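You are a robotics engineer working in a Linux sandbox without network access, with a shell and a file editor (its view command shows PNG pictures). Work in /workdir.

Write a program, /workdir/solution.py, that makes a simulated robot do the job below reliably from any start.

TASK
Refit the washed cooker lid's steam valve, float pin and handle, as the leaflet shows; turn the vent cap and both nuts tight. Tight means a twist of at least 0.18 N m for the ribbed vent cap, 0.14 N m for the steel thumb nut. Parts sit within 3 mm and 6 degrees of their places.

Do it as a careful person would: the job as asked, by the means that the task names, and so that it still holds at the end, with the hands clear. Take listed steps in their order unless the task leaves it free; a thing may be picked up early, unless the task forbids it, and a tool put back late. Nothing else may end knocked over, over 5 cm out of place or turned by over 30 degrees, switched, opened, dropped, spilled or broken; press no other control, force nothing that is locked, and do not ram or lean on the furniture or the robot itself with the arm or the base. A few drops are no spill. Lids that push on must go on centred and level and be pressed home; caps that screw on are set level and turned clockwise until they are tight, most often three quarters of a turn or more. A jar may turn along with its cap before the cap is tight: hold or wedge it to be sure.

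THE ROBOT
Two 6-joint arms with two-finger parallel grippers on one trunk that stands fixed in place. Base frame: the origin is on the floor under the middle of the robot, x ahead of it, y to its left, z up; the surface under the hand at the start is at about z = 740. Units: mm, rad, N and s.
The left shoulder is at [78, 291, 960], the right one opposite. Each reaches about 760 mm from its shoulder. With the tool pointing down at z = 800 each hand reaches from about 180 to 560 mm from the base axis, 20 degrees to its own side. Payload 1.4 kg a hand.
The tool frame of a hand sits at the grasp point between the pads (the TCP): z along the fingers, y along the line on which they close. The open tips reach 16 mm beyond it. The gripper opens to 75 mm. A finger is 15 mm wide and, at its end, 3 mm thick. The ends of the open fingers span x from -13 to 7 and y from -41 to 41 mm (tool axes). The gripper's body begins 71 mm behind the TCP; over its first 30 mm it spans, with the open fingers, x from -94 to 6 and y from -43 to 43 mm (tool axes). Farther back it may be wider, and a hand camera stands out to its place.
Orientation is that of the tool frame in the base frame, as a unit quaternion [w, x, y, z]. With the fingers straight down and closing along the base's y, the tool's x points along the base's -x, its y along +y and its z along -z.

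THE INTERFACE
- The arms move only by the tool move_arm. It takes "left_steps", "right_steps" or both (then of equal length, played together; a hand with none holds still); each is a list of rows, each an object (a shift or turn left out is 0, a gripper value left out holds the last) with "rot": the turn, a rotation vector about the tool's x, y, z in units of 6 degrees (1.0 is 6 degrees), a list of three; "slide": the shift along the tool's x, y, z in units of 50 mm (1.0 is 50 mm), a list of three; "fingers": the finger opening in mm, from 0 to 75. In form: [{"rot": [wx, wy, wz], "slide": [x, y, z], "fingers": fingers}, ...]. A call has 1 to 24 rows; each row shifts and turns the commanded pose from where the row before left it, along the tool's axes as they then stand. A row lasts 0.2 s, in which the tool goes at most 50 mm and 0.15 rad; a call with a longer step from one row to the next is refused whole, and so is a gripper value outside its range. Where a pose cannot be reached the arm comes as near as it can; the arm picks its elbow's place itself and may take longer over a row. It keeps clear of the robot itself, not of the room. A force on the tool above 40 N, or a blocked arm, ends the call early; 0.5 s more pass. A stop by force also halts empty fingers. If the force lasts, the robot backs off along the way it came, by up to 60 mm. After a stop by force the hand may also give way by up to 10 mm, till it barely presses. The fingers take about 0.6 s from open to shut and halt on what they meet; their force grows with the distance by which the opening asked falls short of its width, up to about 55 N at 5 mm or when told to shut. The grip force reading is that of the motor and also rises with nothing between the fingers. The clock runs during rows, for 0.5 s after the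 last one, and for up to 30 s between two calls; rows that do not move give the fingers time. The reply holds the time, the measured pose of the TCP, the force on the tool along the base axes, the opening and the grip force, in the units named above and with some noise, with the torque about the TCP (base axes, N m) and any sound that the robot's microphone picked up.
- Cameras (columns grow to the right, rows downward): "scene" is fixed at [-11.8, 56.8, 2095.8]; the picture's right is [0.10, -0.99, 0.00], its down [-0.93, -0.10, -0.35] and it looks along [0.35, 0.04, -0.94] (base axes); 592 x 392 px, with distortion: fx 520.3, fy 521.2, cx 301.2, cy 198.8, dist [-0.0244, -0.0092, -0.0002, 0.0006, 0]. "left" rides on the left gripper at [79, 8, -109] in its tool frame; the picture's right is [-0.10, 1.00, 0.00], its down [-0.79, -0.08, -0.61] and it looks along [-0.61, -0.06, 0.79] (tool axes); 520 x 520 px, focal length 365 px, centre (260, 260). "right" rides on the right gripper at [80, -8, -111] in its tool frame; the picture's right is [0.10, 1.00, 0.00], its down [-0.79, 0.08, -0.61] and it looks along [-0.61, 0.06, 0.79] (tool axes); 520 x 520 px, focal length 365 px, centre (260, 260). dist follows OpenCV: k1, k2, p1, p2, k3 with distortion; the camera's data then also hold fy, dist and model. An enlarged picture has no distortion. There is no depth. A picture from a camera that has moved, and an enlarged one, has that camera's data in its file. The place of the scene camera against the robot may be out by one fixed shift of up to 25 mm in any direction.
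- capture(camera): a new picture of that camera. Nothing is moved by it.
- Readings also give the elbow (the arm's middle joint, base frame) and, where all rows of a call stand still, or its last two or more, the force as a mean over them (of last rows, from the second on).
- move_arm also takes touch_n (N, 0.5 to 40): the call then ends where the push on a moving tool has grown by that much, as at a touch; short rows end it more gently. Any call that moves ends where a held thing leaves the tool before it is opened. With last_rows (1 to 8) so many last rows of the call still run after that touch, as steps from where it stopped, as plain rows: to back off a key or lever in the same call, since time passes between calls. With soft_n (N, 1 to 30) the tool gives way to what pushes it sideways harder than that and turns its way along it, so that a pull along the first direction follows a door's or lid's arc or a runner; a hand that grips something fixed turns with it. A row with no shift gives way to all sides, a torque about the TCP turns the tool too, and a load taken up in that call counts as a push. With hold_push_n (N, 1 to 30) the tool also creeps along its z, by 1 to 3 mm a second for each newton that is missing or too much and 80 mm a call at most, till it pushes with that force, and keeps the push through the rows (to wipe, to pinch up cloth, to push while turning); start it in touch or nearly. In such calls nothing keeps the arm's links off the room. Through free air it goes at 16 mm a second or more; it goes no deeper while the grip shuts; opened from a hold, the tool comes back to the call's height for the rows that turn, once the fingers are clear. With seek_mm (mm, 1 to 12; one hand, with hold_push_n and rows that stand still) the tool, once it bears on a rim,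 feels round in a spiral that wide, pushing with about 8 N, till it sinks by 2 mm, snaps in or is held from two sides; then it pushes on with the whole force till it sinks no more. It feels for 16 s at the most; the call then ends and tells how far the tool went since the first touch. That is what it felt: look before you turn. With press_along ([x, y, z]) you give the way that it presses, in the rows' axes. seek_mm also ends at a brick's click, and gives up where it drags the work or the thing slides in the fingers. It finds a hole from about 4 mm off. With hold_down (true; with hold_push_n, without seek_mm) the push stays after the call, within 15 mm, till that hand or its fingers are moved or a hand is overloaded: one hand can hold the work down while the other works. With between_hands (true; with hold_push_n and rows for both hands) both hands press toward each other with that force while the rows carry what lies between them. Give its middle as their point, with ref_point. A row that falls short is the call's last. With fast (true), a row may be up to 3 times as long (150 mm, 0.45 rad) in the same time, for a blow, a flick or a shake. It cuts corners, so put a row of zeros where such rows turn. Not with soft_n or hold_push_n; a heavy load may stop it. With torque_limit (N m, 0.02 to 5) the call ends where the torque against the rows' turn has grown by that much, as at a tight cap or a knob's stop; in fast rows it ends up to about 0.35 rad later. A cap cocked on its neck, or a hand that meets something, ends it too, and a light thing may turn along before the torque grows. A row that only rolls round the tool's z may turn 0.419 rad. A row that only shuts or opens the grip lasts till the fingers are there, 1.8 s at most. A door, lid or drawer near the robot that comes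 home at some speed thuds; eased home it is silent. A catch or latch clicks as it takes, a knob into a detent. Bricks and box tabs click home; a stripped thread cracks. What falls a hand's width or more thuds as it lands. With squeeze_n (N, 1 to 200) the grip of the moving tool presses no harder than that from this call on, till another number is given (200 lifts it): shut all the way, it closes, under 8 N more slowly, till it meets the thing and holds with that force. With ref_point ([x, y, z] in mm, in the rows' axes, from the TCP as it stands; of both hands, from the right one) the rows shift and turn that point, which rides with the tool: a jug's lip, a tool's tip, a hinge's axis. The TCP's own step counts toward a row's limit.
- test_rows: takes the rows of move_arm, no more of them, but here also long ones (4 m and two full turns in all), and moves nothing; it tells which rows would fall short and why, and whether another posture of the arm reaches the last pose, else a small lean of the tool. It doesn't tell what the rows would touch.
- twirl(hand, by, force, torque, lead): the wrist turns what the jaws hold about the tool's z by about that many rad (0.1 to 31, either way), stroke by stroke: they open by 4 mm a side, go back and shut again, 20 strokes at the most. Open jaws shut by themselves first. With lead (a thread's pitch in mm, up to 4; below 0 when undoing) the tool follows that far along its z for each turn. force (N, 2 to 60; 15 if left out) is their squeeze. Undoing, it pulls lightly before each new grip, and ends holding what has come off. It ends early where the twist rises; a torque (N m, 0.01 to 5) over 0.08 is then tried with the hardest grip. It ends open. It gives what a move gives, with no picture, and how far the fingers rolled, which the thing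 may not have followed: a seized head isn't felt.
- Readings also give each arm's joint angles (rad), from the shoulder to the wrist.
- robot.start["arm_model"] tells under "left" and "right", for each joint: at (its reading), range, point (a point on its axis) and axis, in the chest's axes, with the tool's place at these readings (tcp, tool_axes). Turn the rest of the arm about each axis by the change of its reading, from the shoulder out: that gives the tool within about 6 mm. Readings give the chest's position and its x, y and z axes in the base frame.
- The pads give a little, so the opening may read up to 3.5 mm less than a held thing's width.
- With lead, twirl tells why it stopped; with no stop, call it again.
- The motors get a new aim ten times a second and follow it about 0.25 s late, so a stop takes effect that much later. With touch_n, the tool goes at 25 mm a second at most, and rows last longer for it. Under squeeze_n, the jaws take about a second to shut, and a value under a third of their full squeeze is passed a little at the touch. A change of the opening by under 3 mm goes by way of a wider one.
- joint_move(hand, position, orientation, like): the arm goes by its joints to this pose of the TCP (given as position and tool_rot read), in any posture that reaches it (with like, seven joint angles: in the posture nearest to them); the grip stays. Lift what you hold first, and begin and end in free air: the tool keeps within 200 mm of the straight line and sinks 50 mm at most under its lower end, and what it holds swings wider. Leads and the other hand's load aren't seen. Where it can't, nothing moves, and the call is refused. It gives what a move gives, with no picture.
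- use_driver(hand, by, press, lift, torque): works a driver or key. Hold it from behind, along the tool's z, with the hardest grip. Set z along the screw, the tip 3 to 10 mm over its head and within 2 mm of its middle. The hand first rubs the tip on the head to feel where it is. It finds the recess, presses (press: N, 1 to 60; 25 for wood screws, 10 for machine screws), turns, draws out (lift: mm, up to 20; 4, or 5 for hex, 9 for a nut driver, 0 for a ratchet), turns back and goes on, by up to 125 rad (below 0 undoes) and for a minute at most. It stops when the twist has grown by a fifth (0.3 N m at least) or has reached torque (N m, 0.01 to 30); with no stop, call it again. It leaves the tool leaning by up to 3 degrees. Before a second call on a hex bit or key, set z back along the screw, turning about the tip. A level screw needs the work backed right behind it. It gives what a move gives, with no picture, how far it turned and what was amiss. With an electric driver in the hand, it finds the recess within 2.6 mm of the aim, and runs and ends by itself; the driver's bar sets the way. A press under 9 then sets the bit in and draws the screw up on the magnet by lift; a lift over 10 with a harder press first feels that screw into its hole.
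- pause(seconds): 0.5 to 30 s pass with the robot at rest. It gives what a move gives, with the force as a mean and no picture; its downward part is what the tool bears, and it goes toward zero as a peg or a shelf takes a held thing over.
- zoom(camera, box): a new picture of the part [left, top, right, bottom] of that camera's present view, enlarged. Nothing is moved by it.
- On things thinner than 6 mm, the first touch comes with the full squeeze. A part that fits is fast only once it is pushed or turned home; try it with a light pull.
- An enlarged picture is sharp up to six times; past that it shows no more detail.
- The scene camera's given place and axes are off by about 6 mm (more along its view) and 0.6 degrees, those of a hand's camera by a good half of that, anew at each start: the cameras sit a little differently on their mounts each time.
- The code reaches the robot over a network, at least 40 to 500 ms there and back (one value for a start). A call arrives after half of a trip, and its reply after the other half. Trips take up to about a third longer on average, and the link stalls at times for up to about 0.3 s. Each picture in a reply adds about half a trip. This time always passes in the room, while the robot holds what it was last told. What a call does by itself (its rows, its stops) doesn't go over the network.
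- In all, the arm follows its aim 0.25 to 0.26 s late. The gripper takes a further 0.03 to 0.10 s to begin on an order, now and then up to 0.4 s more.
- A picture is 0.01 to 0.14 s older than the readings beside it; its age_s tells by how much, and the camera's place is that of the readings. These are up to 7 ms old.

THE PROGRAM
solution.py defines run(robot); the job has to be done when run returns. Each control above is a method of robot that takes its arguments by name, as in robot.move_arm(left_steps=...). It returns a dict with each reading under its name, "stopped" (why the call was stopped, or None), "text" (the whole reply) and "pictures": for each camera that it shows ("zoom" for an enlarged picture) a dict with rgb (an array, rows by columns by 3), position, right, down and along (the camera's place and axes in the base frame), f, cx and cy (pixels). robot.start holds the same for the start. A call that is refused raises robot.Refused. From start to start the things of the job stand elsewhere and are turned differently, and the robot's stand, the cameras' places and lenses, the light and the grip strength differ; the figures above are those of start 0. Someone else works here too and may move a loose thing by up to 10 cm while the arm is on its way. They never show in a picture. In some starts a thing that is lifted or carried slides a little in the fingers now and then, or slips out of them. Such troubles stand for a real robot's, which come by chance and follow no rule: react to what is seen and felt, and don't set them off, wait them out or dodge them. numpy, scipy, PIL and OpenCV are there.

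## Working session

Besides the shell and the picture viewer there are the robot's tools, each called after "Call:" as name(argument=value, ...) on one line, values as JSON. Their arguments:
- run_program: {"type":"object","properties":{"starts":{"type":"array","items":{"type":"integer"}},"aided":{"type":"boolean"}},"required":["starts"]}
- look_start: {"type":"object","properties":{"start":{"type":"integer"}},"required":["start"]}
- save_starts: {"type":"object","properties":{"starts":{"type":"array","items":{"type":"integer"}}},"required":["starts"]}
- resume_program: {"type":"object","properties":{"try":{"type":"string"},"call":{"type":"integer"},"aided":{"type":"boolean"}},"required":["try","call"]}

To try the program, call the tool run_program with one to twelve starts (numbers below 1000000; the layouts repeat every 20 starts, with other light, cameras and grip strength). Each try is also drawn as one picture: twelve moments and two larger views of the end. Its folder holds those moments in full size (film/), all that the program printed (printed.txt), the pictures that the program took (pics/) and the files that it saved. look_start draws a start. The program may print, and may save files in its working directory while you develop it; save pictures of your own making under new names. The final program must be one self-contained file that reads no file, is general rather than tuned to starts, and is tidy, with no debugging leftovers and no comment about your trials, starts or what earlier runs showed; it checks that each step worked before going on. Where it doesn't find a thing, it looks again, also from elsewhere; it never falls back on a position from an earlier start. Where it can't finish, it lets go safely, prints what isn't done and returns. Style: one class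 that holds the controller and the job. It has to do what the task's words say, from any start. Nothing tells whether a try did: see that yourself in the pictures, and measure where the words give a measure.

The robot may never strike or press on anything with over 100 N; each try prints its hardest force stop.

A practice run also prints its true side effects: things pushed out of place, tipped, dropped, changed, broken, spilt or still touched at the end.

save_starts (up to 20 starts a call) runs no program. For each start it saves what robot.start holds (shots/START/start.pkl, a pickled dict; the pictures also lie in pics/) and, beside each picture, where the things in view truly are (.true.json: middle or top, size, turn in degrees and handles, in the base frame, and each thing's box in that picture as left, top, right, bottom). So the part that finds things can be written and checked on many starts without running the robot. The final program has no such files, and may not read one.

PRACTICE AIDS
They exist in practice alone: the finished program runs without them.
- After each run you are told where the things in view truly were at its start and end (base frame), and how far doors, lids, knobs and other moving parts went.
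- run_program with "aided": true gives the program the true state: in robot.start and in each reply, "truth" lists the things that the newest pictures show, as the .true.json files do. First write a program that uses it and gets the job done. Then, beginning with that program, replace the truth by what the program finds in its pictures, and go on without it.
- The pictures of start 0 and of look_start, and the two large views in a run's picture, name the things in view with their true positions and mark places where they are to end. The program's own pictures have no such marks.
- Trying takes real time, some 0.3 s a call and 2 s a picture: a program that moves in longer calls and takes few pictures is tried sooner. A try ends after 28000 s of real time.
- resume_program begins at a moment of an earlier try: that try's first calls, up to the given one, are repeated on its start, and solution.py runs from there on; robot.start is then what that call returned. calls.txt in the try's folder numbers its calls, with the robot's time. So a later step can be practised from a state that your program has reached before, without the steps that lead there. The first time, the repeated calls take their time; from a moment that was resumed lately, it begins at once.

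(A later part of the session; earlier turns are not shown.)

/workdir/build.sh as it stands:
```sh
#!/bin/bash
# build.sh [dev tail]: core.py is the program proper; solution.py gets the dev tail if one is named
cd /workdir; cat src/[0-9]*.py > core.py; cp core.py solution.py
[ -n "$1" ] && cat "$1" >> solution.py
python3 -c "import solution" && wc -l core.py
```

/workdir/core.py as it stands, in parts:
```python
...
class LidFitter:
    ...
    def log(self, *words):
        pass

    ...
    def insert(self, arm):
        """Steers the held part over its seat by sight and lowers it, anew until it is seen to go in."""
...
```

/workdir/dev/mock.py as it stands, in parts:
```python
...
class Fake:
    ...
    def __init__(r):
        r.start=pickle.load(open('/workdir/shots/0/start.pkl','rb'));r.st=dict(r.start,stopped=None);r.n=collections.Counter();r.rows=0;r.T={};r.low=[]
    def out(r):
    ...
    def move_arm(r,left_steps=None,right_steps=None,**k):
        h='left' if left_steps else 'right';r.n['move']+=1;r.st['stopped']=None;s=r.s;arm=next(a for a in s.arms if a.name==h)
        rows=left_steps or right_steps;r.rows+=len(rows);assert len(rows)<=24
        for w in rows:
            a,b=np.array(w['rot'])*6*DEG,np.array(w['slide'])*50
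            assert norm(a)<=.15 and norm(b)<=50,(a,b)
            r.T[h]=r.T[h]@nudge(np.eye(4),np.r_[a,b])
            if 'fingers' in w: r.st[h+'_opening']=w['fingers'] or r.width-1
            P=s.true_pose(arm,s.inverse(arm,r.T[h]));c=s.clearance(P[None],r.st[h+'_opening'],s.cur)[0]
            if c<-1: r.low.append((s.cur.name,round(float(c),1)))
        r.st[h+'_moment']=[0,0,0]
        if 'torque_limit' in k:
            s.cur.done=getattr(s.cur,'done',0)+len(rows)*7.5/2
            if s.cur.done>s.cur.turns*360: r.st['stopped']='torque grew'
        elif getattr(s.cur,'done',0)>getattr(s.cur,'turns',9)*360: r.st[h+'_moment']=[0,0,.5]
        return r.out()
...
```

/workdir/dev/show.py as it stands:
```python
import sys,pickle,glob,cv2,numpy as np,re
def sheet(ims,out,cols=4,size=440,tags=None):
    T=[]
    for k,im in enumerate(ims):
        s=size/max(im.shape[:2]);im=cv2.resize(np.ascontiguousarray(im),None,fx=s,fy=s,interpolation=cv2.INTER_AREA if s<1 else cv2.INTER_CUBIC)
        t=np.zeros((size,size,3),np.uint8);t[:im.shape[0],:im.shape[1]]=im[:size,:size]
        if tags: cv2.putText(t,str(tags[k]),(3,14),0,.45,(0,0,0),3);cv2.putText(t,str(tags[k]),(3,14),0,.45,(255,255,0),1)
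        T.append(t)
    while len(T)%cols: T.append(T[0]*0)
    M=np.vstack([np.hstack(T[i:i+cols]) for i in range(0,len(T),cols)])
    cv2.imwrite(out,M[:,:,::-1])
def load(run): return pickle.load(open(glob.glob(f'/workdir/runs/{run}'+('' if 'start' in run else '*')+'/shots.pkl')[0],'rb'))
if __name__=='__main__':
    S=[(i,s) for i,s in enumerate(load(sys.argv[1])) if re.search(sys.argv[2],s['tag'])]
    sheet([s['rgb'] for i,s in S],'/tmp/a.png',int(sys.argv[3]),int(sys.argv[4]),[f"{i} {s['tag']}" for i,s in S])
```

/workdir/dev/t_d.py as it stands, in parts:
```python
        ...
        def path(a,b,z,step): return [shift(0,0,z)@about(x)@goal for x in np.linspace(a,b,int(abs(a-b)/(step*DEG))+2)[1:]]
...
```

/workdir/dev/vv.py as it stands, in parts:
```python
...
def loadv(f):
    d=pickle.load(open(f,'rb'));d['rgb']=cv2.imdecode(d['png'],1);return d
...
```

```bash
cd /workdir && ./build.sh && OMP_NUM_THREADS=1 timeout 500 python3 dev/mock.py 031_start49 0 PLAN,STROKE,SETBACK 2>&1 | tail -30; sed -n '/    def insert/,/    def rub/p' src/60_hand.py
```

```text
1460 core.py
STROKE left 150.0 tilt 30 [11.    0.   22.52]
Setback: the vent cap turns without getting tight
SETBACK the vent cap turns without getting tight
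STROKE left 150.0 tilt 30 [11.    0.   22.52]
Setback: the vent cap turns without getting tight
SETBACK the vent cap turns without getting tight
STROKE left 150.0 tilt 30 [11.    0.   22.52]
Setback: the vent cap turns without getting tight
SETBACK the vent cap turns without getting tight
STROKE left 150.0 tilt 30 [11.    0.   22.52]
Setback: the vent cap turns without getting tight
SETBACK the vent cap turns without getting tight
STROKE left 150.0 tilt 30 [11.    0.   22.52]
Setback: the vent cap turns without getting tight
SETBACK the vent cap turns without getting tight
STROKE left 150.0 tilt 30 [11.    0.   22.52]
Setback: the vent cap turns without getting tight
SETBACK the vent cap turns without getting tight
STROKE left 150.0 tilt 30 [11.    0.   22.52]
Setback: the vent cap turns without getting tight
SETBACK the vent cap turns without getting tight
STROKE left 150.0 tilt 30 [11.    0.   22.52]
Setback: the vent cap turns without getting tight
SETBACK the vent cap turns without getting tight
Not done: the vent cap
Not done: the float pin
Not done: the handle
Not done: the left nut
Not done: the right nut
{'move': 1611, 'joint': 335, 'pause': 29, 'pic': 320} 9303 rows; cpu 74 low {'sealing ring': -19.2, 'valve body': -3.6, 'valve ball': -2.4}
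    def insert(self, arm):
        """Steers the held part over its seat by sight and lowers it, anew until it is seen to go in."""
        part, lid = arm.held, self.lid
        attitude = self.handiest(arm, *self.seatings(part))[:3, :3]

        def over(height):
            return shift(0, 0, height) @ lid @ frame(attitude, part.seat[:3, 3]) @ inv(arm.hold)

        self.travel(arm, over(part.top + 22))
        lid = self.sight_seat(arm, lid)
        if self.leeway(arm, over(0)) < -0.03 or self.clearance(over(part.rest)[None], arm.opening, part)[0] < -2.5:
            attitude = self.handiest(arm, *self.seatings(part))[:3, :3]
            self.travel(arm, over(part.top + 22))
        self.steer(arm, over(part.top + 12), 2, 3, 2)
        for _ in range(3):
            for _ in range(3):
                self.steer(arm, over(part.top + 5), 0.7, 2)
                lid = self.sight_seat(arm, lid)
                miss = offset(over(0) @ arm.hold, self.tool(arm) @ arm.hold)
                self.log('  miss', miss / self.spread(1, 1))
                if norm(miss[3:5]) < 1.2 and norm(miss[:3]) < 1.5 * DEG:
                    break
            if part.top > part.mouth:
                self.steer(arm, over(part.mouth + 4), 0.8, 2, 3)
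            self.glide(arm, over(part.mouth - 7), pace=3)
            aside = np.zeros(2)
            for radius in (0, 2.0, 3.2):
                if radius:
                    self.rub(arm, shift(*aside, 0) @ over(part.mouth - 8), radius)
                lid = self.sight_seat(arm, lid)
                seen = self.tool(arm) @ arm.hold
                height = (apply(seen, part.points) - apply(self.align(part, lid @ part.seat, seen), part.points))[:, Z].max()
                self.log('PECK', part.name, radius, round(height - part.mouth, 1), self.misplacement(part, seen, lid) / self.spread(1, 1), self.reply[f'{arm.name}_contact_force'])
                if height < part.mouth - 2.5:
                    self.glide(arm, over(part.rest - 2), pace=4)
                    self.let_go(arm)
                    return
                aside -= 0.6 * np.clip(self.misplacement(part, seen, lid)[3:5], -3, 3)
            self.glide(arm, shift(0, 0, part.top - height + 8) @ self.tool(arm))
        raise Setback(f'the {part.name} will not go in')

    def rub(self, arm, goal, radius):
```

```bash
cd /workdir && sed -i "s|len(rows)\*7.5/2|len(rows)*7.5|; s|elif getattr(s.cur,'done',0)>|elif r.st[h+'_opening']<r.width and getattr(s.cur,'done',0)>|; s|r.low=\[\]|r.low=[];r.width=0|" dev/mock.py && OMP_NUM_THREADS=1 timeout 500 python3 dev/mock.py 031_start49 0 PLAN,STROKE,SETBACK 2>&1 | tail -20; ./build.sh dev/t_f.py
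```

```text
== /031_start49
PLAN sealing ring left -1.11 final 55.0 7
PLAN valve body left -0.86 final 33.8 7
PLAN valve ball left -1.33 final 16 7
PLAN vent cap left -0.2 final 51.6 7
STROKE left 150.0 tilt 30 [11.    0.   22.52]
PLAN float pin left -0.45 final 15.8 7
PLAN handle right -1.03 final 18.0 7
PLAN left nut right -1.21 final 21.72 7
STROKE left 210.0 tilt 15 [ 3.72  0.   21.14]
PLAN right nut right -0.67 final 21.72 7
STROKE right 217.5 tilt 15 [ 3.72  0.   21.14]
{'move': 486, 'joint': 128, 'pause': 35, 'pic': 152} 2904 rows; cpu 35 low {'sealing ring': -19.2, 'valve body': -3.6, 'valve ball': -2.4, 'float pin': -17.7, 'handle': -5.4}
1460 core.py
```

Call:
run_program(starts=[0,3,4,5,7,8,9,11,13,14,16,19])

```text
start 0: the program ran to its end; ended at 1380 s after 843 calls; force stops 1, the hardest at 40 N; side effects: none; picture: runs/034_start0/film.png
truly, at the start (base frame, mm): orange sealing ring middle [334.0, 97.0, 744.0], turned -85.0 degrees; steam valve body middle [637.0, 426.0, 766.0], turned -74.0 degrees; steel valve ball middle [426.0, 461.0, 748.0], turned 12.0 degrees; red float pin middle [405.0, 407.0, 748.0], turned 89.0 degrees; bow handle middle [472.0, -286.0, 760.0], turned -148.0 degrees; ribbed vent cap middle [676.0, 314.0, 771.0], turned -179.0 degrees; steel thumb nut middle [534.0, -176.0, 759.0], turned -73.0 degrees; steel thumb nut middle [397.0, 31.0, 747.0], turned 97.0 degrees; spare cooker lid middle [565.0, 17.0, 776.0], turned -90.0 degrees; grey work board middle [610.0, 147.0, 755.0], turned -90.0 degrees
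truly, at the end (base frame, mm): orange sealing ring middle [605.0, 51.0, 782.0], turned -72.0 degrees; red float pin middle [603.0, -39.0, 790.0], turned 143.0 degrees; bow handle middle [525.0, 18.0, 798.0], turned -91.0 degrees; ribbed vent cap middle [606.0, 51.0, 805.0], turned 134.0 degrees; steel thumb nut middle [617.0, -165.0, 759.0], turned -78.0 degrees; steel thumb nut middle [526.0, 90.0, 792.0], turned 25.0 degrees; spare cooker lid middle [565.0, 17.0, 776.0], turned -91.0 degrees; grey work board middle [610.0, 147.0, 755.0], turned -90.0 degrees
truly, parts that move: power strip switch turns from -12 (shut) to 12 (open) degrees: 12 at the start, 12 to 12 on the way, 12 at the end
Setback: the left arm was stopped on its way: stopped in row 17 (left hand): the force on the tool passed its limit at 40 N (the readings are from after the stop); the commanded pose is now the measured one
Setback: the left arm was stopped on its way: stopped in row 11 (left hand): the held thing left the tool; the commanded pose is now the measured one
Setback: the left nut is not in its place
Setback: the left nut is not where it was
Setback: the right nut is not where it was

start 3: the program ran to its end; ended at 1592 s after 888 calls; force stops 0; side effects: none; picture: runs/034_start3/film.png
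truly, at the start (base frame, mm): orange sealing ring middle [497.0, 178.0, 756.0], turned -36.0 degrees; steam valve body middle [467.0, 330.0, 766.0], turned -42.0 degrees; steel valve ball middle [535.0, 487.0, 760.0], turned -17.0 degrees; red float pin middle [352.0, 140.0, 751.0], turned 28.0 degrees; bow handle middle [378.0, -133.0, 769.0], turned 171.0 degrees; ribbed vent cap middle [629.0, 362.0, 771.0], turned -178.0 degrees; steel thumb nut middle [593.0, -202.0, 759.0], turned -8.0 degrees; steel thumb nut middle [400.0, -193.0, 750.0], turned -118.0 degrees
truly, at the end (base frame, mm): orange sealing ring middle [556.0, 51.0, 782.0], turned -22.0 degrees; red float pin middle [553.0, -38.0, 790.0], turned -3.0 degrees; bow handle middle [475.0, 18.0, 798.0], turned -91.0 degrees; ribbed vent cap middle [556.0, 51.0, 805.0], turned 137.0 degrees; steel thumb nut middle [474.0, -54.0, 792.0], turned -22.0 degrees; steel thumb nut middle [476.0, 90.0, 792.0], turned 4.0 degrees; power strip switch middle [395.0, -748.0, 781.0], turned to 12.0 degrees (shut -12.0, open 12.0)
truly, parts that move: power strip switch turns from -12 (shut) to 12 (open) degrees: 12 at the start, 12 to 12 on the way, 12 at the end

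start 4: the program ran to its end; ended at 573 s after 325 calls; force stops 0; side effects: rl ball on the floor; picture: runs/034_start4/film.png
truly, at the start (base frame, mm): orange sealing ring middle [370.0, 274.0, 744.0], turned -121.0 degrees; steam valve body middle [496.0, 196.0, 760.0], turned 99.0 degrees; steel valve ball middle [544.0, 475.0, 760.0], turned 131.0 degrees; red float pin middle [498.0, 414.0, 751.0], turned 90.0 degrees; bow handle middle [470.0, -308.0, 760.0], turned -42.0 degrees; ribbed vent cap middle [733.0, 215.0, 771.0], turned -116.0 degrees; steel thumb nut middle [474.0, -151.0, 747.0], turned -30.0 degrees; steel thumb nut middle [667.0, -275.0, 759.0], turned -125.0 degrees; spare cooker lid middle [615.0, -33.0, 776.0], turned -90.0 degrees
truly, at the end (base frame, mm): orange sealing ring middle [654.0, 3.0, 782.0], turned -91.0 degrees; steam valve body middle [654.0, 3.0, 792.0], turned 145.0 degrees; red float pin middle [498.0, 414.0, 751.0], turned 90.0 degrees; bow handle middle [470.0, -308.0, 760.0], turned -42.0 degrees; ribbed vent cap middle [733.0, 215.0, 771.0], turned -116.0 degrees; steel thumb nut middle [474.0, -151.0, 747.0], turned -30.0 degrees; steel thumb nut middle [667.0, -275.0, 759.0], turned -125.0 degrees; spare cooker lid middle [615.0, -33.0, 776.0], turned -90.0 degrees; grey work board middle [660.0, 97.0, 755.0], turned -90.0 degrees; lid leaflet middle [933.0, 76.0, 873.0], turned -91.0 degrees
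Setback: the valve ball is not in its place
Setback: no hand can take the valve ball where it lies
Setback: no hand can take the valve ball where it lies
Setback: no hand can take the valve ball where it lies
Setback: no hand can take the valve ball where it lies

start 5: the program ran to its end; ended at 1534 s after 879 calls; force stops 0; side effects: none; picture: runs/034_start5/film.png
truly, at the start (base frame, mm): orange sealing ring middle [414.0, 282.0, 756.0], turned 77.0 degrees; steam valve body middle [551.0, 388.0, 766.0], turned 128.0 degrees; steel valve ball middle [628.0, 171.0, 760.0], turned -109.0 degrees; red float pin middle [544.0, 185.0, 763.0], turned 166.0 degrees; bow handle middle [352.0, -161.0, 760.0], turned -105.0 degrees; ribbed vent cap middle [461.0, 537.0, 769.0], turned -159.0 degrees; steel thumb nut middle [520.0, -223.0, 759.0], turned -143.0 degrees; steel thumb nut middle [432.0, -261.0, 747.0], turned 39.0 degrees; spare cooker lid middle [515.0, 17.0, 776.0], turned -90.0 degrees; grey work board middle [560.0, 147.0, 755.0], turned -90.0 degrees
truly, at the end (base frame, mm): orange sealing ring middle [556.0, 51.0, 782.0], turned 45.0 degrees; red float pin middle [554.0, -39.0, 790.0], turned 138.0 degrees; bow handle middle [475.0, 17.0, 798.0], turned -91.0 degrees; ribbed vent cap middle [556.0, 51.0, 805.0], turned 130.0 degrees; steel thumb nut middle [476.0, 90.0, 792.0], turned -134.0 degrees; steel thumb nut middle [474.0, -54.0, 792.0], turned 34.0 degrees; power strip switch middle [395.0, -748.0, 781.0], turned to 12.0 degrees (shut -12.0, open 12.0)
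truly, parts that move: power strip switch turns from -12 (shut) to 12 (open) degrees: 12 at the start, 12 to 12 on the way, 12 at the end
Setback: the vent cap is not where it was

start 7: the program ran to its end; ended at 1621 s after 952 calls; force stops 0; side effects: none; picture: runs/034_start7/film.png
truly, at the start (base frame, mm): orange sealing ring middle [497.0, 163.0, 756.0], turned 95.0 degrees; steam valve body middle [564.0, 276.0, 766.0], turned 103.0 degrees; steel valve ball middle [487.0, 60.0, 760.0], turned -38.0 degrees; red float pin middle [425.0, 253.0, 763.0], turned 5.0 degrees; bow handle middle [375.0, -257.0, 768.0], turned -14.0 degrees; ribbed vent cap middle [369.0, 215.0, 759.0], turned 10.0 degrees; steel thumb nut middle [347.0, -40.0, 747.0], turned -115.0 degrees; steel thumb nut middle [357.0, -108.0, 747.0], turned 101.0 degrees; spare cooker lid middle [515.0, -83.0, 776.0], turned -90.0 degrees; grey work board middle [560.0, 47.0, 755.0], turned -90.0 degrees
truly, at the end (base frame, mm): orange sealing ring middle [556.0, -50.0, 782.0], turned 64.0 degrees; red float pin middle [555.0, -139.0, 790.0], turned -44.0 degrees; bow handle middle [476.0, -83.0, 798.0], turned 90.0 degrees; ribbed vent cap middle [556.0, -49.0, 805.0], turned 9.0 degrees; steel thumb nut middle [476.0, -11.0, 792.0], turned -158.0 degrees; steel thumb nut middle [475.0, -155.0, 792.0], turned 58.0 degrees
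Setback: the float pin will not go in

start 8: the program ran to its end; ended at 1574 s after 958 calls; force stops 0; side effects: rl nut0 is still touched; picture: runs/034_start8/film.png
truly, at the start (base frame, mm): orange sealing ring middle [465.0, 284.0, 744.0], turned -73.0 degrees; steam valve body middle [501.0, 117.0, 754.0], turned 126.0 degrees; steel valve ball middle [496.0, 215.0, 748.0], turned 9.0 degrees; red float pin middle [755.0, 159.0, 763.0], turned 128.0 degrees; bow handle middle [519.0, -323.0, 760.0], turned 131.0 degrees; ribbed vent cap middle [576.0, 197.0, 771.0], turned -159.0 degrees; steel thumb nut middle [544.0, -200.0, 747.0], turned 134.0 degrees; steel thumb nut middle [712.0, -345.0, 747.0], turned 51.0 degrees
truly, at the end (base frame, mm): orange sealing ring middle [706.0, -48.0, 782.0], turned -162.0 degrees; red float pin middle [705.0, -139.0, 790.0], turned 68.0 degrees; bow handle middle [626.0, -82.0, 798.0], turned -91.0 degrees; ribbed vent cap middle [706.0, -49.0, 805.0], turned 157.0 degrees; steel thumb nut middle [627.0, -10.0, 794.0], turned -7.0 degrees; steel thumb nut middle [712.0, -345.0, 747.0], turned 51.0 degrees; spare cooker lid middle [666.0, -83.0, 776.0], turned -91.0 degrees; grey work board middle [711.0, 47.0, 755.0], turned -90.0 degrees; lid leaflet middle [979.0, 47.0, 873.0], turned -91.0 degrees
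Setback: the sealing ring is not where it was
Setback: the fingers missed the left nut
Setback: the fingers missed the left nut
Setback: the fingers missed the left nut
Setback: the fingers missed the left nut

start 9: the program ran to its end; ended at 788 s after 461 calls; force stops 4, the hardest at 40 N; side effects: none; picture: runs/034_start9/film.png
truly, at the start (base frame, mm): orange sealing ring middle [429.0, 581.0, 753.0], turned -32.0 degrees; steam valve body middle [547.0, 226.0, 766.0], turned 11.0 degrees; steel valve ball middle [577.0, 390.0, 760.0], turned -81.0 degrees; red float pin middle [393.0, 414.0, 751.0], turned 57.0 degrees; bow handle middle [578.0, -149.0, 772.0], turned -77.0 degrees; ribbed vent cap middle [391.0, 227.0, 766.0], turned -37.0 degrees; steel thumb nut middle [386.0, -209.0, 747.0], turned -50.0 degrees; steel thumb nut middle [516.0, -196.0, 747.0], turned -26.0 degrees; spare cooker lid middle [515.0, 67.0, 776.0], turned -90.0 degrees; grey work board middle [560.0, 197.0, 755.0], turned -90.0 degrees
truly, at the end (base frame, mm): orange sealing ring middle [555.0, 101.0, 782.0], turned -125.0 degrees; red float pin middle [553.0, 11.0, 790.0], turned 22.0 degrees; bow handle middle [579.0, -149.0, 772.0], turned -77.0 degrees; ribbed vent cap middle [556.0, 101.0, 805.0], turned -66.0 degrees; steel thumb nut middle [386.0, -209.0, 747.0], turned -50.0 degrees; steel thumb nut middle [516.0, -196.0, 747.0], turned -26.0 degrees; spare cooker lid middle [515.0, 67.0, 776.0], turned -91.0 degrees; grey work board middle [560.0, 197.0, 755.0], turned -90.0 degrees
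truly, parts that move: power strip switch turns from -12 (shut) to 12 (open) degrees: 12 at the start, 12 to 12 on the way, 12 at the end
Setback: the sealing ring is not where it was
Setback: the right hand was stopped: stopped in row 5 (right hand): the force on the tool passed its limit at 40 N (the readings are from after the stop); the commanded pose is now the measured one
Setback: the right hand was stopped: stopped in row 1 (right hand): the force on the tool passed its limit at 40 N (the readings are from after the stop); the commanded pose is now the measured one
Setback: the right hand was stopped: stopped in row 1 (right hand): the force on the tool passed its limit at 40 N (the readings are from after the stop); the commanded pose is now the measured one
Setback: the right hand was stopped: stopped in row 4 (right hand): the force on the tool passed its limit at 40 N (the readings are from after the stop); the commanded pose is now the measured one

start 11: the program ran to its end; ended at 724 s after 482 calls; force stops 0; side effects: rl bow is still touched; picture: runs/034_start11/film.png
truly, at the start (base frame, mm): orange sealing ring middle [297.0, 216.0, 744.0], turned -27.0 degrees; steam valve body middle [522.0, 175.0, 766.0], turned 143.0 degrees; steel valve ball middle [458.0, 426.0, 760.0], turned 69.0 degrees; red float pin middle [361.0, 83.0, 751.0], turned -56.0 degrees; bow handle middle [356.0, -219.0, 750.0], turned -104.0 degrees; ribbed vent cap middle [468.0, 277.0, 771.0], turned -50.0 degrees; steel thumb nut middle [539.0, -329.0, 747.0], turned -150.0 degrees; steel thumb nut middle [350.0, -22.0, 747.0], turned 23.0 degrees; spare cooker lid middle [515.0, -33.0, 776.0], turned -90.0 degrees; grey work board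 middle [560.0, 97.0, 755.0], turned -90.0 degrees
truly, at the end (base frame, mm): orange sealing ring middle [555.0, 2.0, 782.0], turned 32.0 degrees; red float pin middle [554.0, -89.0, 790.0], turned -72.0 degrees; bow handle middle [349.0, -350.0, 783.0], turned 180.0 degrees; ribbed vent cap middle [556.0, 1.0, 805.0], turned -98.0 degrees; steel thumb nut middle [539.0, -329.0, 747.0], turned -150.0 degrees; steel thumb nut middle [350.0, -22.0, 747.0], turned 23.0 degrees; spare cooker lid middle [515.0, -33.0, 776.0], turned -91.0 degrees
Setback: the handle is not to be seen in the fingers
Setback: the handle is not to be seen in the fingers
Setback: the handle is not to be seen in the fingers
Setback: the handle is not to be seen in the fingers
Setback: the handle is not to be seen in the fingers

start 13: the program ran to its end; ended at 785 s after 401 calls; force stops 2, the hardest at 40 N; side effects: none; picture: runs/034_start13/film.png
truly, at the start (base frame, mm): orange sealing ring middle [498.0, 405.0, 756.0], turned 35.0 degrees; steam valve body middle [393.0, 402.0, 759.0], turned -75.0 degrees; steel valve ball middle [550.0, 168.0, 760.0], turned -87.0 degrees; red float pin middle [574.0, 110.0, 763.0], turned -91.0 degrees; bow handle middle [461.0, -189.0, 772.0], turned -166.0 degrees; ribbed vent cap middle [364.0, 223.0, 759.0], turned -110.0 degrees; steel thumb nut middle [511.0, -347.0, 747.0], turned 104.0 degrees; steel thumb nut middle [508.0, -301.0, 747.0], turned -131.0 degrees; spare cooker lid middle [515.0, -33.0, 776.0], turned -90.0 degrees; grey work board middle [560.0, 97.0, 755.0], turned -90.0 degrees
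truly, at the end (base frame, mm): orange sealing ring middle [554.0, 2.0, 782.0], turned -11.0 degrees; red float pin middle [574.0, 110.0, 763.0], turned -91.0 degrees; bow handle middle [461.0, -189.0, 772.0], turned -166.0 degrees; ribbed vent cap middle [555.0, 2.0, 809.0], turned 47.0 degrees; steel thumb nut middle [511.0, -347.0, 747.0], turned 104.0 degrees; steel thumb nut middle [508.0, -301.0, 747.0], turned -131.0 degrees; spare cooker lid middle [515.0, -33.0, 776.0], turned -90.0 degrees; grey work board middle [560.0, 97.0, 755.0], turned -90.0 degrees; lid leaflet middle [825.0, 97.0, 873.0], turned -90.0 degrees
Setback: the vent cap is not to be seen on its thread
Setback: the right hand was stopped: stopped in row 4 (right hand): the force on the tool passed its limit at 40 N (the readings are from after the stop); the commanded pose is now the measured one
Setback: the right hand was stopped: stopped in row 4 (right hand): the force on the tool passed its limit at 40 N (the readings are from after the stop); the commanded pose is now the measured one
Setback: the vent cap is not to be seen on its thread
Setback: the vent cap is not to be seen on its thread

start 14: the program ran to its end; ended at 1853 s after 1062 calls; force stops 0; side effects: none; picture: runs/034_start14/film.png
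truly, at the start (base frame, mm): orange sealing ring middle [306.0, -130.0, 744.0], turned 20.0 degrees; steam valve body middle [578.0, 197.0, 766.0], turned 39.0 degrees; steel valve ball middle [374.0, 359.0, 748.0], turned 66.0 degrees; red float pin middle [475.0, 100.0, 763.0], turned -24.0 degrees; bow handle middle [510.0, -248.0, 772.0], turned 0.0 degrees; ribbed vent cap middle [602.0, 117.0, 771.0], turned 107.0 degrees; steel thumb nut middle [568.0, -291.0, 759.0], turned 54.0 degrees; steel thumb nut middle [567.0, -343.0, 750.0], turned 26.0 degrees
truly, at the end (base frame, mm): orange sealing ring middle [555.0, -49.0, 782.0], turned 4.0 degrees; red float pin middle [554.0, -139.0, 790.0], turned -57.0 degrees; bow handle middle [476.0, -83.0, 798.0], turned 89.0 degrees; ribbed vent cap middle [556.0, -49.0, 805.0], turned 75.0 degrees; steel thumb nut middle [476.0, -10.0, 792.0], turned 51.0 degrees; steel thumb nut middle [474.0, -154.0, 792.0], turned 8.0 degrees
Setback: the float pin will not go in
Setback: the lid is not to be made out

start 16: the program ran to its end; ended at 1849 s after 1038 calls; force stops 0; side effects: none; picture: runs/034_start16/film.png
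truly, at the start (base frame, mm): orange sealing ring middle [463.0, 114.0, 756.0], turned -115.0 degrees; steam valve body middle [397.0, 326.0, 754.0], turned 173.0 degrees; steel valve ball middle [527.0, 238.0, 760.0], turned 74.0 degrees; red float pin middle [549.0, 299.0, 763.0], turned -169.0 degrees; bow handle middle [432.0, -155.0, 760.0], turned -84.0 degrees; ribbed vent cap middle [405.0, 232.0, 759.0], turned 105.0 degrees; steel thumb nut middle [676.0, -148.0, 759.0], turned -164.0 degrees; steel thumb nut middle [438.0, -4.0, 750.0], turned -84.0 degrees; spare cooker lid middle [565.0, -83.0, 776.0], turned -90.0 degrees; grey work board middle [610.0, 47.0, 755.0], turned -90.0 degrees
truly, at the end (base frame, mm): orange sealing ring middle [606.0, -48.0, 782.0], turned -130.0 degrees; red float pin middle [604.0, -139.0, 790.0], turned 178.0 degrees; bow handle middle [525.0, -82.0, 798.0], turned -91.0 degrees; ribbed vent cap middle [606.0, -49.0, 805.0], turned 90.0 degrees; steel thumb nut middle [524.0, -154.0, 792.0], turned 168.0 degrees; steel thumb nut middle [527.0, -10.0, 792.0], turned 93.0 degrees
Setback: the valve body is not where it was

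start 19: the program ran to its end; ended at 1711 s after 993 calls; force stops 0; side effects: none; picture: runs/034_start19/film.png
truly, at the start (base frame, mm): orange sealing ring middle [348.0, 38.0, 744.0], turned 104.0 degrees; steam valve body middle [468.0, 412.0, 766.0], turned -174.0 degrees; steel valve ball middle [550.0, 392.0, 760.0], turned -25.0 degrees; red float pin middle [571.0, 182.0, 763.0], turned -71.0 degrees; bow handle middle [487.0, 77.0, 772.0], turned -162.0 degrees; ribbed vent cap middle [597.0, 282.0, 771.0], turned 169.0 degrees; steel thumb nut middle [355.0, -227.0, 747.0], turned 82.0 degrees; steel thumb nut middle [499.0, -367.0, 747.0], turned -70.0 degrees; spare cooker lid middle [515.0, -83.0, 776.0], turned -90.0 degrees; grey work board middle [560.0, 47.0, 755.0], turned -90.0 degrees
truly, at the end (base frame, mm): orange sealing ring middle [556.0, -48.0, 782.0], turned 74.0 degrees; red float pin middle [554.0, -139.0, 790.0], turned -87.0 degrees; bow handle middle [475.0, -82.0, 798.0], turned -92.0 degrees; ribbed vent cap middle [556.0, -49.0, 805.0], turned 122.0 degrees; steel thumb nut middle [476.0, -10.0, 792.0], turned 81.0 degrees; steel thumb nut middle [474.0, -154.0, 792.0], turned 53.0 degrees
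```

```bash
cd /workdir; cat > dev/lg.sh <<'E'
#!/bin/bash
# lg.sh RUN_startN from to [exclude regex]: log lines between two call numbers
awk -v a=$2 -v b=$3 '{n=substr($1,2)+0} n>=a&&n<=b' /workdir/runs/$1/log.txt | grep -v "${4:-steer\|  kind}" | sed 's/\[\([0-9]*\) [0-9]*s\]/\1/; s/| \[.*//; s/  */ /g' | cut -c1-${W:-150}
E
chmod +x dev/lg.sh; for n in 0 4 8 9 11 13; do echo == $n; grep 'SETBACK' runs/034_start$n/log.txt | cut -c1-90; done; echo; dev/lg.sh 034_start4 60 330
```

```text
== 0
[229 959s] SETBACK the left arm was stopped on its way: stopped in row 17 (left hand): the
[574 1880s] SETBACK the left arm was stopped on its way: stopped in row 11 (left hand): th
[592 1912s] SETBACK the left nut is not in its place
[597 1925s] SETBACK the left nut is not where it was
[843 2632s] SETBACK the right nut is not where it was
    self.log('SETBACK', trouble)
    if a[0]=='SETBACK' and s.nset>MAXSET or a[0]=='cpu' and time.time()-s.t0>MAXT: raise T
== 4
[321 1251s] SETBACK the valve ball is not in its place
[322 1255s] SETBACK no hand can take the valve ball where it lies
[323 1260s] SETBACK no hand can take the valve ball where it lies
[324 1265s] SETBACK no hand can take the valve ball where it lies
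[325 1270s] SETBACK no hand can take the valve ball where it lies
    self.log('SETBACK', trouble)
    if a[0]=='SETBACK' and s.nset>MAXSET or a[0]=='cpu' and time.time()-s.t0>MAXT: raise T
== 8
[149 727s] SETBACK the sealing ring is not where it was
[835 2529s] SETBACK the fingers missed the left nut
[864 2601s] SETBACK the fingers missed the left nut
[929 2804s] SETBACK the fingers missed the left nut
[958 2882s] SETBACK the fingers missed the left nut
    self.log('SETBACK', trouble)
    if a[0]=='SETBACK' and s.nset>MAXSET or a[0]=='cpu' and time.time()-s.t0>MAXT: raise T
== 9
[136 784s] SETBACK the sealing ring is not where it was
[453 1629s] SETBACK the right hand was stopped: stopped in row 5 (right hand): the force o
[456 1633s] SETBACK the right hand was stopped: stopped in row 1 (right hand): the force o
[459 1638s] SETBACK the right hand was stopped: stopped in row 1 (right hand): the force o
[461 1642s] SETBACK the right hand was stopped: stopped in row 4 (right hand): the force o
    self.log('SETBACK', trouble)
    if a[0]=='SETBACK' and s.nset>MAXSET or a[0]=='cpu' and time.time()-s.t0>MAXT: raise T
== 11
[461 1465s] SETBACK the handle is not to be seen in the fingers
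[466 1486s] SETBACK the handle is not to be seen in the fingers
[471 1504s] SETBACK the handle is not to be seen in the fingers
[477 1523s] SETBACK the handle is not to be seen in the fingers
[482 1539s] SETBACK the handle is not to be seen in the fingers
    self.log('SETBACK', trouble)
    if a[0]=='SETBACK' and s.nset>MAXSET or a[0]=='cpu' and time.time()-s.t0>MAXT: raise T
== 13
[358 1538s] SETBACK the vent cap is not to be seen on its thread
[361 1545s] SETBACK the right hand was stopped: stopped in row 4 (right hand): the force o
[363 1550s] SETBACK the right hand was stopped: stopped in row 4 (right hand): the force o
[380 1616s] SETBACK the vent cap is not to be seen on its thread
[401 1685s] SETBACK the vent cap is not to be seen on its thread
    self.log('SETBACK', trouble)
    if a[0]=='SETBACK' and s.nset>MAXSET or a[0]=='cpu' and time.time()-s.t0>MAXT: raise T

79 FOUND valve body [484.21 199.99 760.71] 31.0
80 FOUND float pin [488.93 416.37 751.5 ] 0.0
81 FOUND sealing ring [361.33 276.31 744. ] 0.0
86 FOUND handle [ 462.32 -310.53 759.9 ] 0.0
87 FOUND right nut [ 465.72 -150.94 747.5 ] 0.0
100 FOUND valve ball [542.38 487.41 748. ] 0.0
106 FOUND vent cap [725.54 218.54 771.5 ] 0.0
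150 FOUND left nut [ 660.95 -277.11 759.5 ] 0.0
150 searched
151 STATE 151 sealing ring
151 cpu 117
151 PLAN sealing ring left -2.02 final 55.0 7
158 sight sealing ring 0.91 [ 0.33 0.16 -0. -0.27 0.47 -1.08]
161 sight sealing ring 0.89 [ 0.3 0.11 -0. -0.31 -0.05 0.14]
168 clamp 53.6 54.5
170 hold sealing ring 0.9 [ 0.04 0.48 -0.05 -0.24 -0.2 -0.15] [ 7.71 -0.18 17.84]
176 hold sealing ring 0.84 [ 0.02 0.16 -0.02 -0.18 -0.05 0.4 ] [ 7.53 -0.24 18.24]
176 lid 0.85 0.85 [-0. -0.16 0.15 0.7 0.43 0.17]
183 hold sealing ring 0.83 [ 0.01 -0.07 -0.01 0.32 0.06 -0.49] [ 7.85 -0.18 17.75]
183 lid 0.81 0.79 [-0.05 -0.2 0.05 0.21 0.34 0.19]
183 miss [ 0.06 0.01 -0. -0.22 0.43 20.7 ]
186 hold sealing ring 0.82 [ 0. -0.07 -0. -0. -0.03 -0.03] [ 7.85 -0.2 17.72]
186 lid 0.8 0.74 [-0.02 -0.28 0.07 0.32 0.45 0. ]
186 PECK sealing ring 0 -6.7 [-0. 0.03 -0. 0.49 0.12 9.34] [0.1, 0.5, 0.8]
195 lid 0.81 0.82 [ 0.01 -0.16 0.24 0.67 0.23 0.01]
195 INSPECT sealing ring 0.87 218 [-0.1 -0.15 -0. 0.14 0.24 -0.61] -0.3
196 STATE 196 valve body
196 cpu 124
196 PLAN valve body left -1.57 final 33.8 7
200 sight valve body 0.7 [-0.26 -0.4 -0.16 4.38 -1.99 -2.06]
204 sight valve body 0.74 [ 0.01 0.04 0. -0.52 0.14 0.15]
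210 clamp 32.2 53.9
212 hold valve body 0.71 [ 0.14 0.65 -0.17 0.78 -0.3 -0.77] [22.12 -0.26 25.99]
218 hold valve body 0.75 [-0.01 0.31 0.01 0.12 -0.17 -0.09] [22.24 -0.43 25.9 ]
218 lid 0.79 0.8 [-0.11 -0.21 0.13 0.73 0.29 0.29]
226 hold valve body 0.71 [ 0.07 0. -0.09 0.47 -0.1 -0.7 ] [22.7 -0.53 25.19]
226 lid 0.76 0.76 [-0.12 -0.36 0.12 0.62 0.01 0.87]
226 miss [-0.26 0.45 0.14 -1.08 0.18 20.17]
229 hold valve body 0.69 [-0.1 -0.04 0.12 -1.14 0.2 1.6 ] [21.57 -0.33 26.8 ]
229 lid 0.76 0.75 [-0.05 -0.23 -0.1 1.28 0.51 -0.19]
229 PECK valve body 0 -2.1 [-0.15 -0.33 -0. 2.8 -1.29 13.76] [-0.2, 0.0, 1.3]
233 hold valve body 0.66 [-0.02 -0.03 0.02 0.06 0.01 -0.09] [21.63 -0.32 26.71]
233 lid 0.75 0.71 [-0.24 -0.24 0.11 -0.1 0.2 0.44]
233 PECK valve body 2.0 -9.3 [ 0.02 -0.4 0. 0.94 -0.43 6.57] [0.1, -0.8, -1.2]
242 lid 0.79 0.82 [-0.07 -0.13 0.05 -0.06 -0.06 0.25]
242 INSPECT valve body 0.74 260 [-0.03 0.05 -0. -0.01 -0.01 -0.26] 0.6
243 STATE 243 valve ball
243 cpu 132
243 PLAN valve ball left -1.58 final 16 7
247 sight valve ball 0.66 [ 0. 0. 0. -6.85 -2.92 8.32]
247 PLAN valve ball left -1.54 final 16 7
251 sight valve ball 0.66 [ 0. 0. 0. 0.73 -0.57 -0.82]
254 sight valve ball 0.65 [ 0. 0. 0. -0.43 -1.02 1.71]
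262 clamp 14.2 53.7
264 hold valve ball 0.54 [ 0. 0. 0. -1.73 -0.36 -1.07] [ 2.41 -0.36 13.57]
270 hold valve ball 0.42 [ 0. 0. 0. 0.55 0.04 -0.14] [ 2.95 -0.32 13.43]
270 lid 0.86 0.86 [ 0.21 -0.03 -0.14 -1.32 0.87 -0.49]
283 hold valve ball 0.5 [ 0. 0. 0. 0.32 -0.18 -0.41] [ 3.27 -0.5 13.02]
283 lid 0.84 0.83 [ 0.1 -0.02 -0.19 -0.71 1.15 -1.14]
283 miss [ 0.85 0.87 0.04 -104.58 71.45 -5.13]
290 hold valve ball 0.5 [ 0. 0. 0. 0.12 0.06 -0.1 ] [ 3.39 -0.44 12.92]
290 lid 0.87 0.87 [ 0.14 -0.03 -0.18 -1.22 0.57 -1.09]
290 miss [ 0.59 1.34 -0.31 -104.9 72.23 -8.52]
297 hold valve ball 0.51 [ 0. 0. 0. 0.04 -0.06 -0.09] [ 3.43 -0.5 12.83]
297 lid 0.85 0.83 [ 0.18 -0.04 -0.18 -1.26 1.06 -0.91]
297 miss [ 0.88 0.86 -0.08 -103.28 72.33 -6.27]
301 hold valve ball 0.51 [ 0. 0. 0. -0.07 0.08 0.14] [ 3.36 -0.41 12.97]
301 lid 0.86 0.86 [ 0.03 -0.03 -0.09 -0.81 0.74 -1.04]
301 PECK valve ball 0 -26.3 [ 0. 0. 0. -103.32 72.17 -16.32] [-1.1, 0.4, 0.9]
306 CALL move_arm stopped: None 
311 lid 0.82 0.81 [-0.02 -0.16 0.2 0.44 0.18 0.55]
311 INSPECT valve ball 0.38 39 [ 0. 0. 0. 0.22 0.71 -5.5 ] -0.6
316 lid 0.83 0.81 [-0.12 -0.14 0.06 0.31 -0.25 0.49]
316 INSPECT valve ball 0.45 31 [ 0. 0. 0. -0.36 -0.24 -6.43] -0.6
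321 lid 0.82 0.79 [ 0.04 -0.11 0.21 0.62 0.83 0.03]
321 INSPECT valve ball 0.29 36 [ 0. 0. 0. 0.01 0.52 -5.79] -0.5
321 SETBACK the valve ball is not in its place
322 STATE 322 valve ball
322 cpu 146
322 SETBACK no hand can take the valve ball where it lies
323 STATE 323 valve ball
323 cpu 147
323 SETBACK no hand can take the valve ball where it lies
324 STATE 324 valve ball
324 cpu 149
324 SETBACK no hand can take the valve ball where it lies
325 STATE 325 valve ball
325 cpu 151
325 SETBACK no hand can take the valve ball where it lies
325 Traceback (most recent call last):
```

```bash
cd /workdir && dev/lg.sh 034_start4 262 306 xxxx | head -30; python3 - <<'E'
import sys;sys.path.insert(0,'/workdir/dev')
from vv import *
np.set_printoptions(precision=2,suppress=True,linewidth=200)
for i in (264,270,283):
    d=loadv(f'/workdir/runs/034_start4/v/{i:04d}.pkl');print(i,d['tool'][:3,3],d['tool'][:3,2],d['joints'],d['lid'][:3,3])
E
python3 dev/vv.py '034_start4:264,269,270,282' 4 400
```

```text
262 clamp 14.2 53.7
264 hold valve ball 0.54 [ 0. 0. 0. -1.73 -0.36 -1.07] [ 2.41 -0.36 13.57]
270 hold valve ball 0.42 [ 0. 0. 0. 0.55 0.04 -0.14] [ 2.95 -0.32 13.43]
270 lid 0.86 0.86 [ 0.21 -0.03 -0.14 -1.32 0.87 -0.49]
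275 steer [ -0.11 -0.24 -0.35 100.9 -72.65 22. ] sag [-1.68 2.21 -5.4 4.12 0.27 0.8 ]
276 steer [ 0.03 -0.17 -0.29 100.74 -72.3 19.01] sag [-0.06 5.41 -8.6 7.32 0.45 -0.23]
278 steer [ 0.01 -0.2 -0.16 100.36 -71.13 17.62] sag [ 1.57 8.61 -11.8 10.52 1.21 -0.93]
279 steer [ -0.03 -0.2 -0.06 100.19 -70.41 19.83] sag [ 2.62 11.81 -15. 13.72 2.03 -1.22]
280 steer [ -0.26 -0.51 -0.06 102.2 -70.32 20.4 ] sag [ 3.22 15.01 -18.2 16.92 2.67 -1.2 ]
281 steer [ -0.75 -0.88 0.02 103.24 -71.66 21.07] sag [ 2.9 18.21 -21.4 20.12 3.05 -2.13]
283 hold valve ball 0.5 [ 0. 0. 0. 0.32 -0.18 -0.41] [ 3.27 -0.5 13.02]
283 lid 0.84 0.83 [ 0.1 -0.02 -0.19 -0.71 1.15 -1.14]
283 miss [ 0.85 0.87 0.04 -104.58 71.45 -5.13]
285 steer [ -1.14 -1.38 -0.01 105.93 -72.23 28.42] sag [ 2.58 21.41 -24.6 20.61 2.28 -2.11]
286 steer [ -0.78 -1.01 0.12 104.47 -70.94 23.16] sag [ 1.54 24.61 -25. 23.81 1.05 -3.02]
287 steer [ -1.33 -1.88 0.34 106.82 -72.56 29.29] sag [ 0.5 25. -25. 25. 0.57 -3.1 ]
288 steer [ -0.63 -1.33 0.29 105.07 -71.43 23.54] sag [ -0.53 25. -25. 25. 0.71 -1.45]
290 hold valve ball 0.5 [ 0. 0. 0. 0.12 0.06 -0.1 ] [ 3.39 -0.44 12.92]
290 lid 0.87 0.87 [ 0.14 -0.03 -0.18 -1.22 0.57 -1.09]
290 miss [ 0.59 1.34 -0.31 -104.9 72.23 -8.52]
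292 steer [ -0.59 -1.05 0.03 103.92 -72.07 22.93] sag [ -0.98 25. -25. 25. 2.71 0. ]
293 steer [ -0.88 -1.09 0.11 104.23 -72.96 22.72] sag [ -0.89 25. -25. 25. 3.52 0.22]
294 steer [ -0.88 -1.09 0.04 104.28 -72.98 22.82] sag [ -0.8 25. -25. 25. 3.01 1.39]
295 steer [ -0.92 -0.85 0.08 103.06 -72.67 21.14] sag [ -0.71 25. -25. 25. 2.41 2.09]
297 hold valve ball 0.51 [ 0. 0. 0. 0.04 -0.06 -0.09] [ 3.43 -0.5 12.83]
297 lid 0.85 0.83 [ 0.18 -0.04 -0.18 -1.26 1.06 -0.91]
297 miss [ 0.88 0.86 -0.08 -103.28 72.33 -6.27]
301 hold valve ball 0.51 [ 0. 0. 0. -0.07 0.08 0.14] [ 3.36 -0.41 12.97]
301 lid 0.86 0.86 [ 0.03 -0.03 -0.09 -0.81 0.74 -1.04]
301 PECK valve ball 0 -26.3 [ 0. 0. 0. -103.32 72.17 -16.32] [-1.1, 0.4, 0.9]
264 [535.46 483.12 804.64] [-0.01  0.23 -0.97] [-0.36  1.14  0.76  1.16  1.79  1.17] [607.98 -31.47 777.5 ]
270 [533.32  77.65 814.31] [ 0.39  0.33 -0.86] [ 0.6   1.37  0.35  1.24  2.09 -0.07] [607.98 -31.47 777.5 ]
283 [540.05  70.27 813.18] [ 0.43  0.32 -0.85] [ 0.61  1.41  0.27  1.24  2.1  -0.07] [607.98 -31.47 777.5 ]
```

View /tmp/a.png

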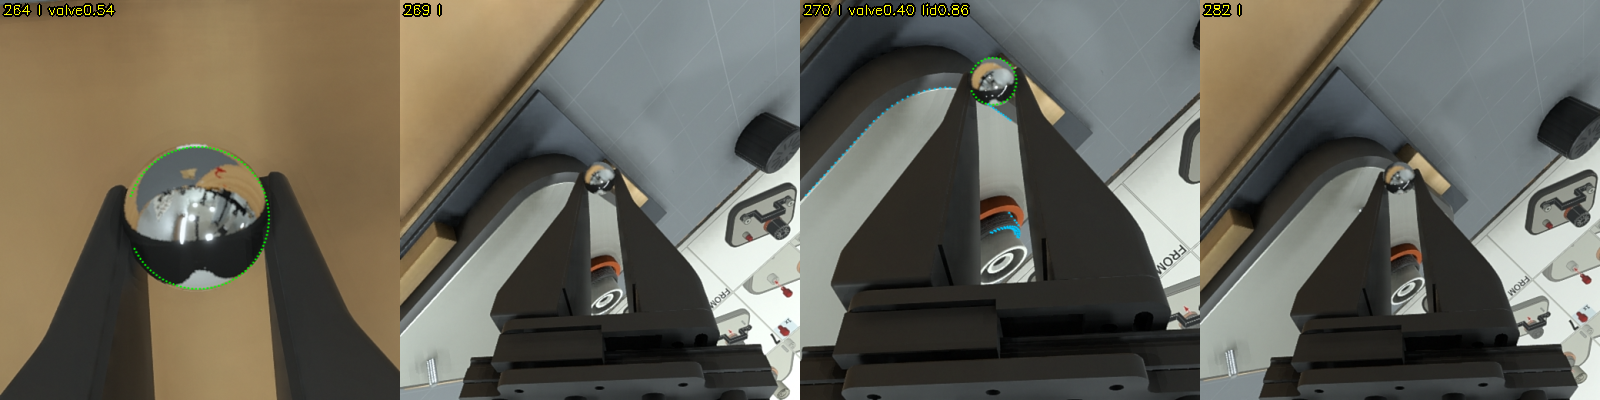

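```bash
cd /workdir && dev/lg.sh 034_start0 200 240 'steer\|kind\| lid'; echo ...; dev/lg.sh 034_start0 550 625 'steer\|kind\| lid'; sed -n '225,232p;570,576p' runs/034_start0/calls.txt | cut -c1-100;  echo; dev/lg.sh 034_start9 425 461 'kind\| lid'
```

```text
200 hold valve body 0.62 [ 0.04 -0.03 -0.02 0.03 -0.02 -0.04] [13.36 0.05 31.36]
200 miss [-0.08 0.08 -0.09 0.38 0.14 20.94]
203 hold valve body 0.61 [-0.01 -0.21 0.01 -0.26 -0.02 0.25] [13.1 0.02 31.62]
203 PECK valve body 0 -4.5 [-0.15 -0.32 -0. 0.85 0.24 11.39] [1.8, 0.2, -0.9]
212 INSPECT valve body 0.77 283 [-0.08 -0.24 -0. 0.11 0.15 -0.54] 0.4
213 STATE 213 valve ball
213 cpu 110
213 PLAN valve ball left -1.25 final 16 7
217 sight valve ball 0.92 [ 0. 0. 0. -3.09 -0.69 2.49]
220 sight valve ball 0.93 [ 0. 0. 0. -0.21 0.07 -0.02]
226 clamp 13.9 55.3
228 hold valve ball 0.63 [ 0. 0. 0. -1.09 -0.33 -1.58] [ 2.4 -0.33 11.68]
229 CALL move_arm stopped: stopped in row 17 (left hand): the force on the tool passed its limit at 40 N (the readings are from after the stop); the c
229 SETBACK the left arm was stopped on its way: stopped in row 17 (left hand): the force on the tool passed its limit at 40 N (the readings are from 
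235 hold valve ball 0.63 [ 0. 0. 0. 0.41 0.07 -0.69] [ 2.8 -0.26 10.99]
...
553 INSPECT handle 0.85 103 [-0.26 -0.08 0.24 -0.08 0.01 0.93] 0.6
554 STATE 554 left nut
554 cpu 182
554 PLAN left nut left -0.68 final 21.72 7
561 sight left nut 0.57 [-0.14 0.03 0. -2.24 -4.18 0.85]
564 sight left nut 0.55 [-0.17 -0.09 0. -0.35 0.14 -0.33]
571 clamp 20.0 55.6
573 hold left nut 0.54 [ 0.07 -0.53 -0.02 -1.28 -0.17 0.9 ] [ 3.76 -0.14 21.34]
574 CALL move_arm stopped: stopped in row 11 (left hand): the held thing left the tool; the commanded pose is now the measured one 
574 SETBACK the left arm was stopped on its way: stopped in row 11 (left hand): the held thing left the tool; the commanded pose is now the measured o
582 INSPECT left nut 0.45 161 [ -3.43 -4.42 0. -1.03 2.07 -10.96] -2.0
587 INSPECT left nut 0.36 159 [ -7.84 -2.49 -0.02 -0.23 1.18 -10.68] -2.0
592 INSPECT left nut 0.43 156 [ -1.3 -6.81 -0.03 -1.07 0.99 -11.32] -2.0
592 SETBACK the left nut is not in its place
593 STATE 593 left nut
593 cpu 189
593 PLAN left nut left -1.46 final 21.72 7
597 sight left nut 0.38 [ 1.62 1.28 0.05 -0.48 4.2 2.41]
597 SETBACK the left nut is not where it was
606 FOUND left nut [439.69 77.55 747.5 ] 0.0
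606 searched
607 STATE 607 left nut
607 cpu 194
607 PLAN left nut left -0.74 final 21.72 7
611 sight left nut 0.57 [ 0.17 -0.21 0. -2.16 -0.81 0.65]
614 sight left nut 0.55 [ 0.19 -0.13 0. -0.09 -0.08 -0.39]
621 clamp 20.8 55.0
623 hold left nut 0.52 [ 0.13 -0.29 -0.05 -0.39 -0.16 0.97] [ 4.12 -0.18 22. ]
225 400.0 s move_arm
226 401.1 s move_arm
227 403.2 s move_arm
228 403.4 s zoom
229 408.3 s move_arm
230 410.4 s move_arm
231 414.1 s move_arm
232 415.0 s joint_move
570 924.0 s move_arm
571 925.1 s move_arm
572 927.2 s move_arm
573 927.4 s zoom
574 931.8 s move_arm
575 933.3 s move_arm
576 934.9 s move_arm

432 INSPECT float pin 0.72 77 [ 0.2 0.01 0. -0.01 -0.02 -0.85] 0.7
433 STATE 433 handle
433 cpu 170
433 PLAN handle right -0.83 final 18.0 7
441 sight handle 0.82 [ 0.05 0.93 0.07 12.5 6.23 0.61]
441 PLAN handle right -1.23 final 18.5 7
446 sight handle 0.66 [ 0.85 -2.98 -0.35 -11.02 -0.53 -2.16]
446 PLAN handle right -0.96 final 18.0 7
451 sight handle 0.82 [-0.96 0.78 0.16 9.42 2.18 1.52]
453 CALL move_arm stopped: stopped in row 5 (right hand): the force on the tool passed its limit at 40 N (the readings are from after the stop); the c
453 SETBACK the right hand was stopped: stopped in row 5 (right hand): the force on the tool passed its limit at 40 N (the readings are from after the
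456 CALL move_arm stopped: stopped in row 1 (right hand): the force on the tool passed its limit at 40 N (the readings are from after the stop); the c
456 SETBACK the right hand was stopped: stopped in row 1 (right hand): the force on the tool passed its limit at 40 N (the readings are from after the
459 CALL move_arm stopped: stopped in row 1 (right hand): the force on the tool passed its limit at 40 N (the readings are from after the stop); the c
459 SETBACK the right hand was stopped: stopped in row 1 (right hand): the force on the tool passed its limit at 40 N (the readings are from after the
461 CALL move_arm stopped: stopped in row 4 (right hand): the force on the tool passed its limit at 40 N (the readings are from after the stop); the c
461 SETBACK the right hand was stopped: stopped in row 4 (right hand): the force on the tool passed its limit at 40 N (the readings are from after the
461 Traceback (most recent call last):
```

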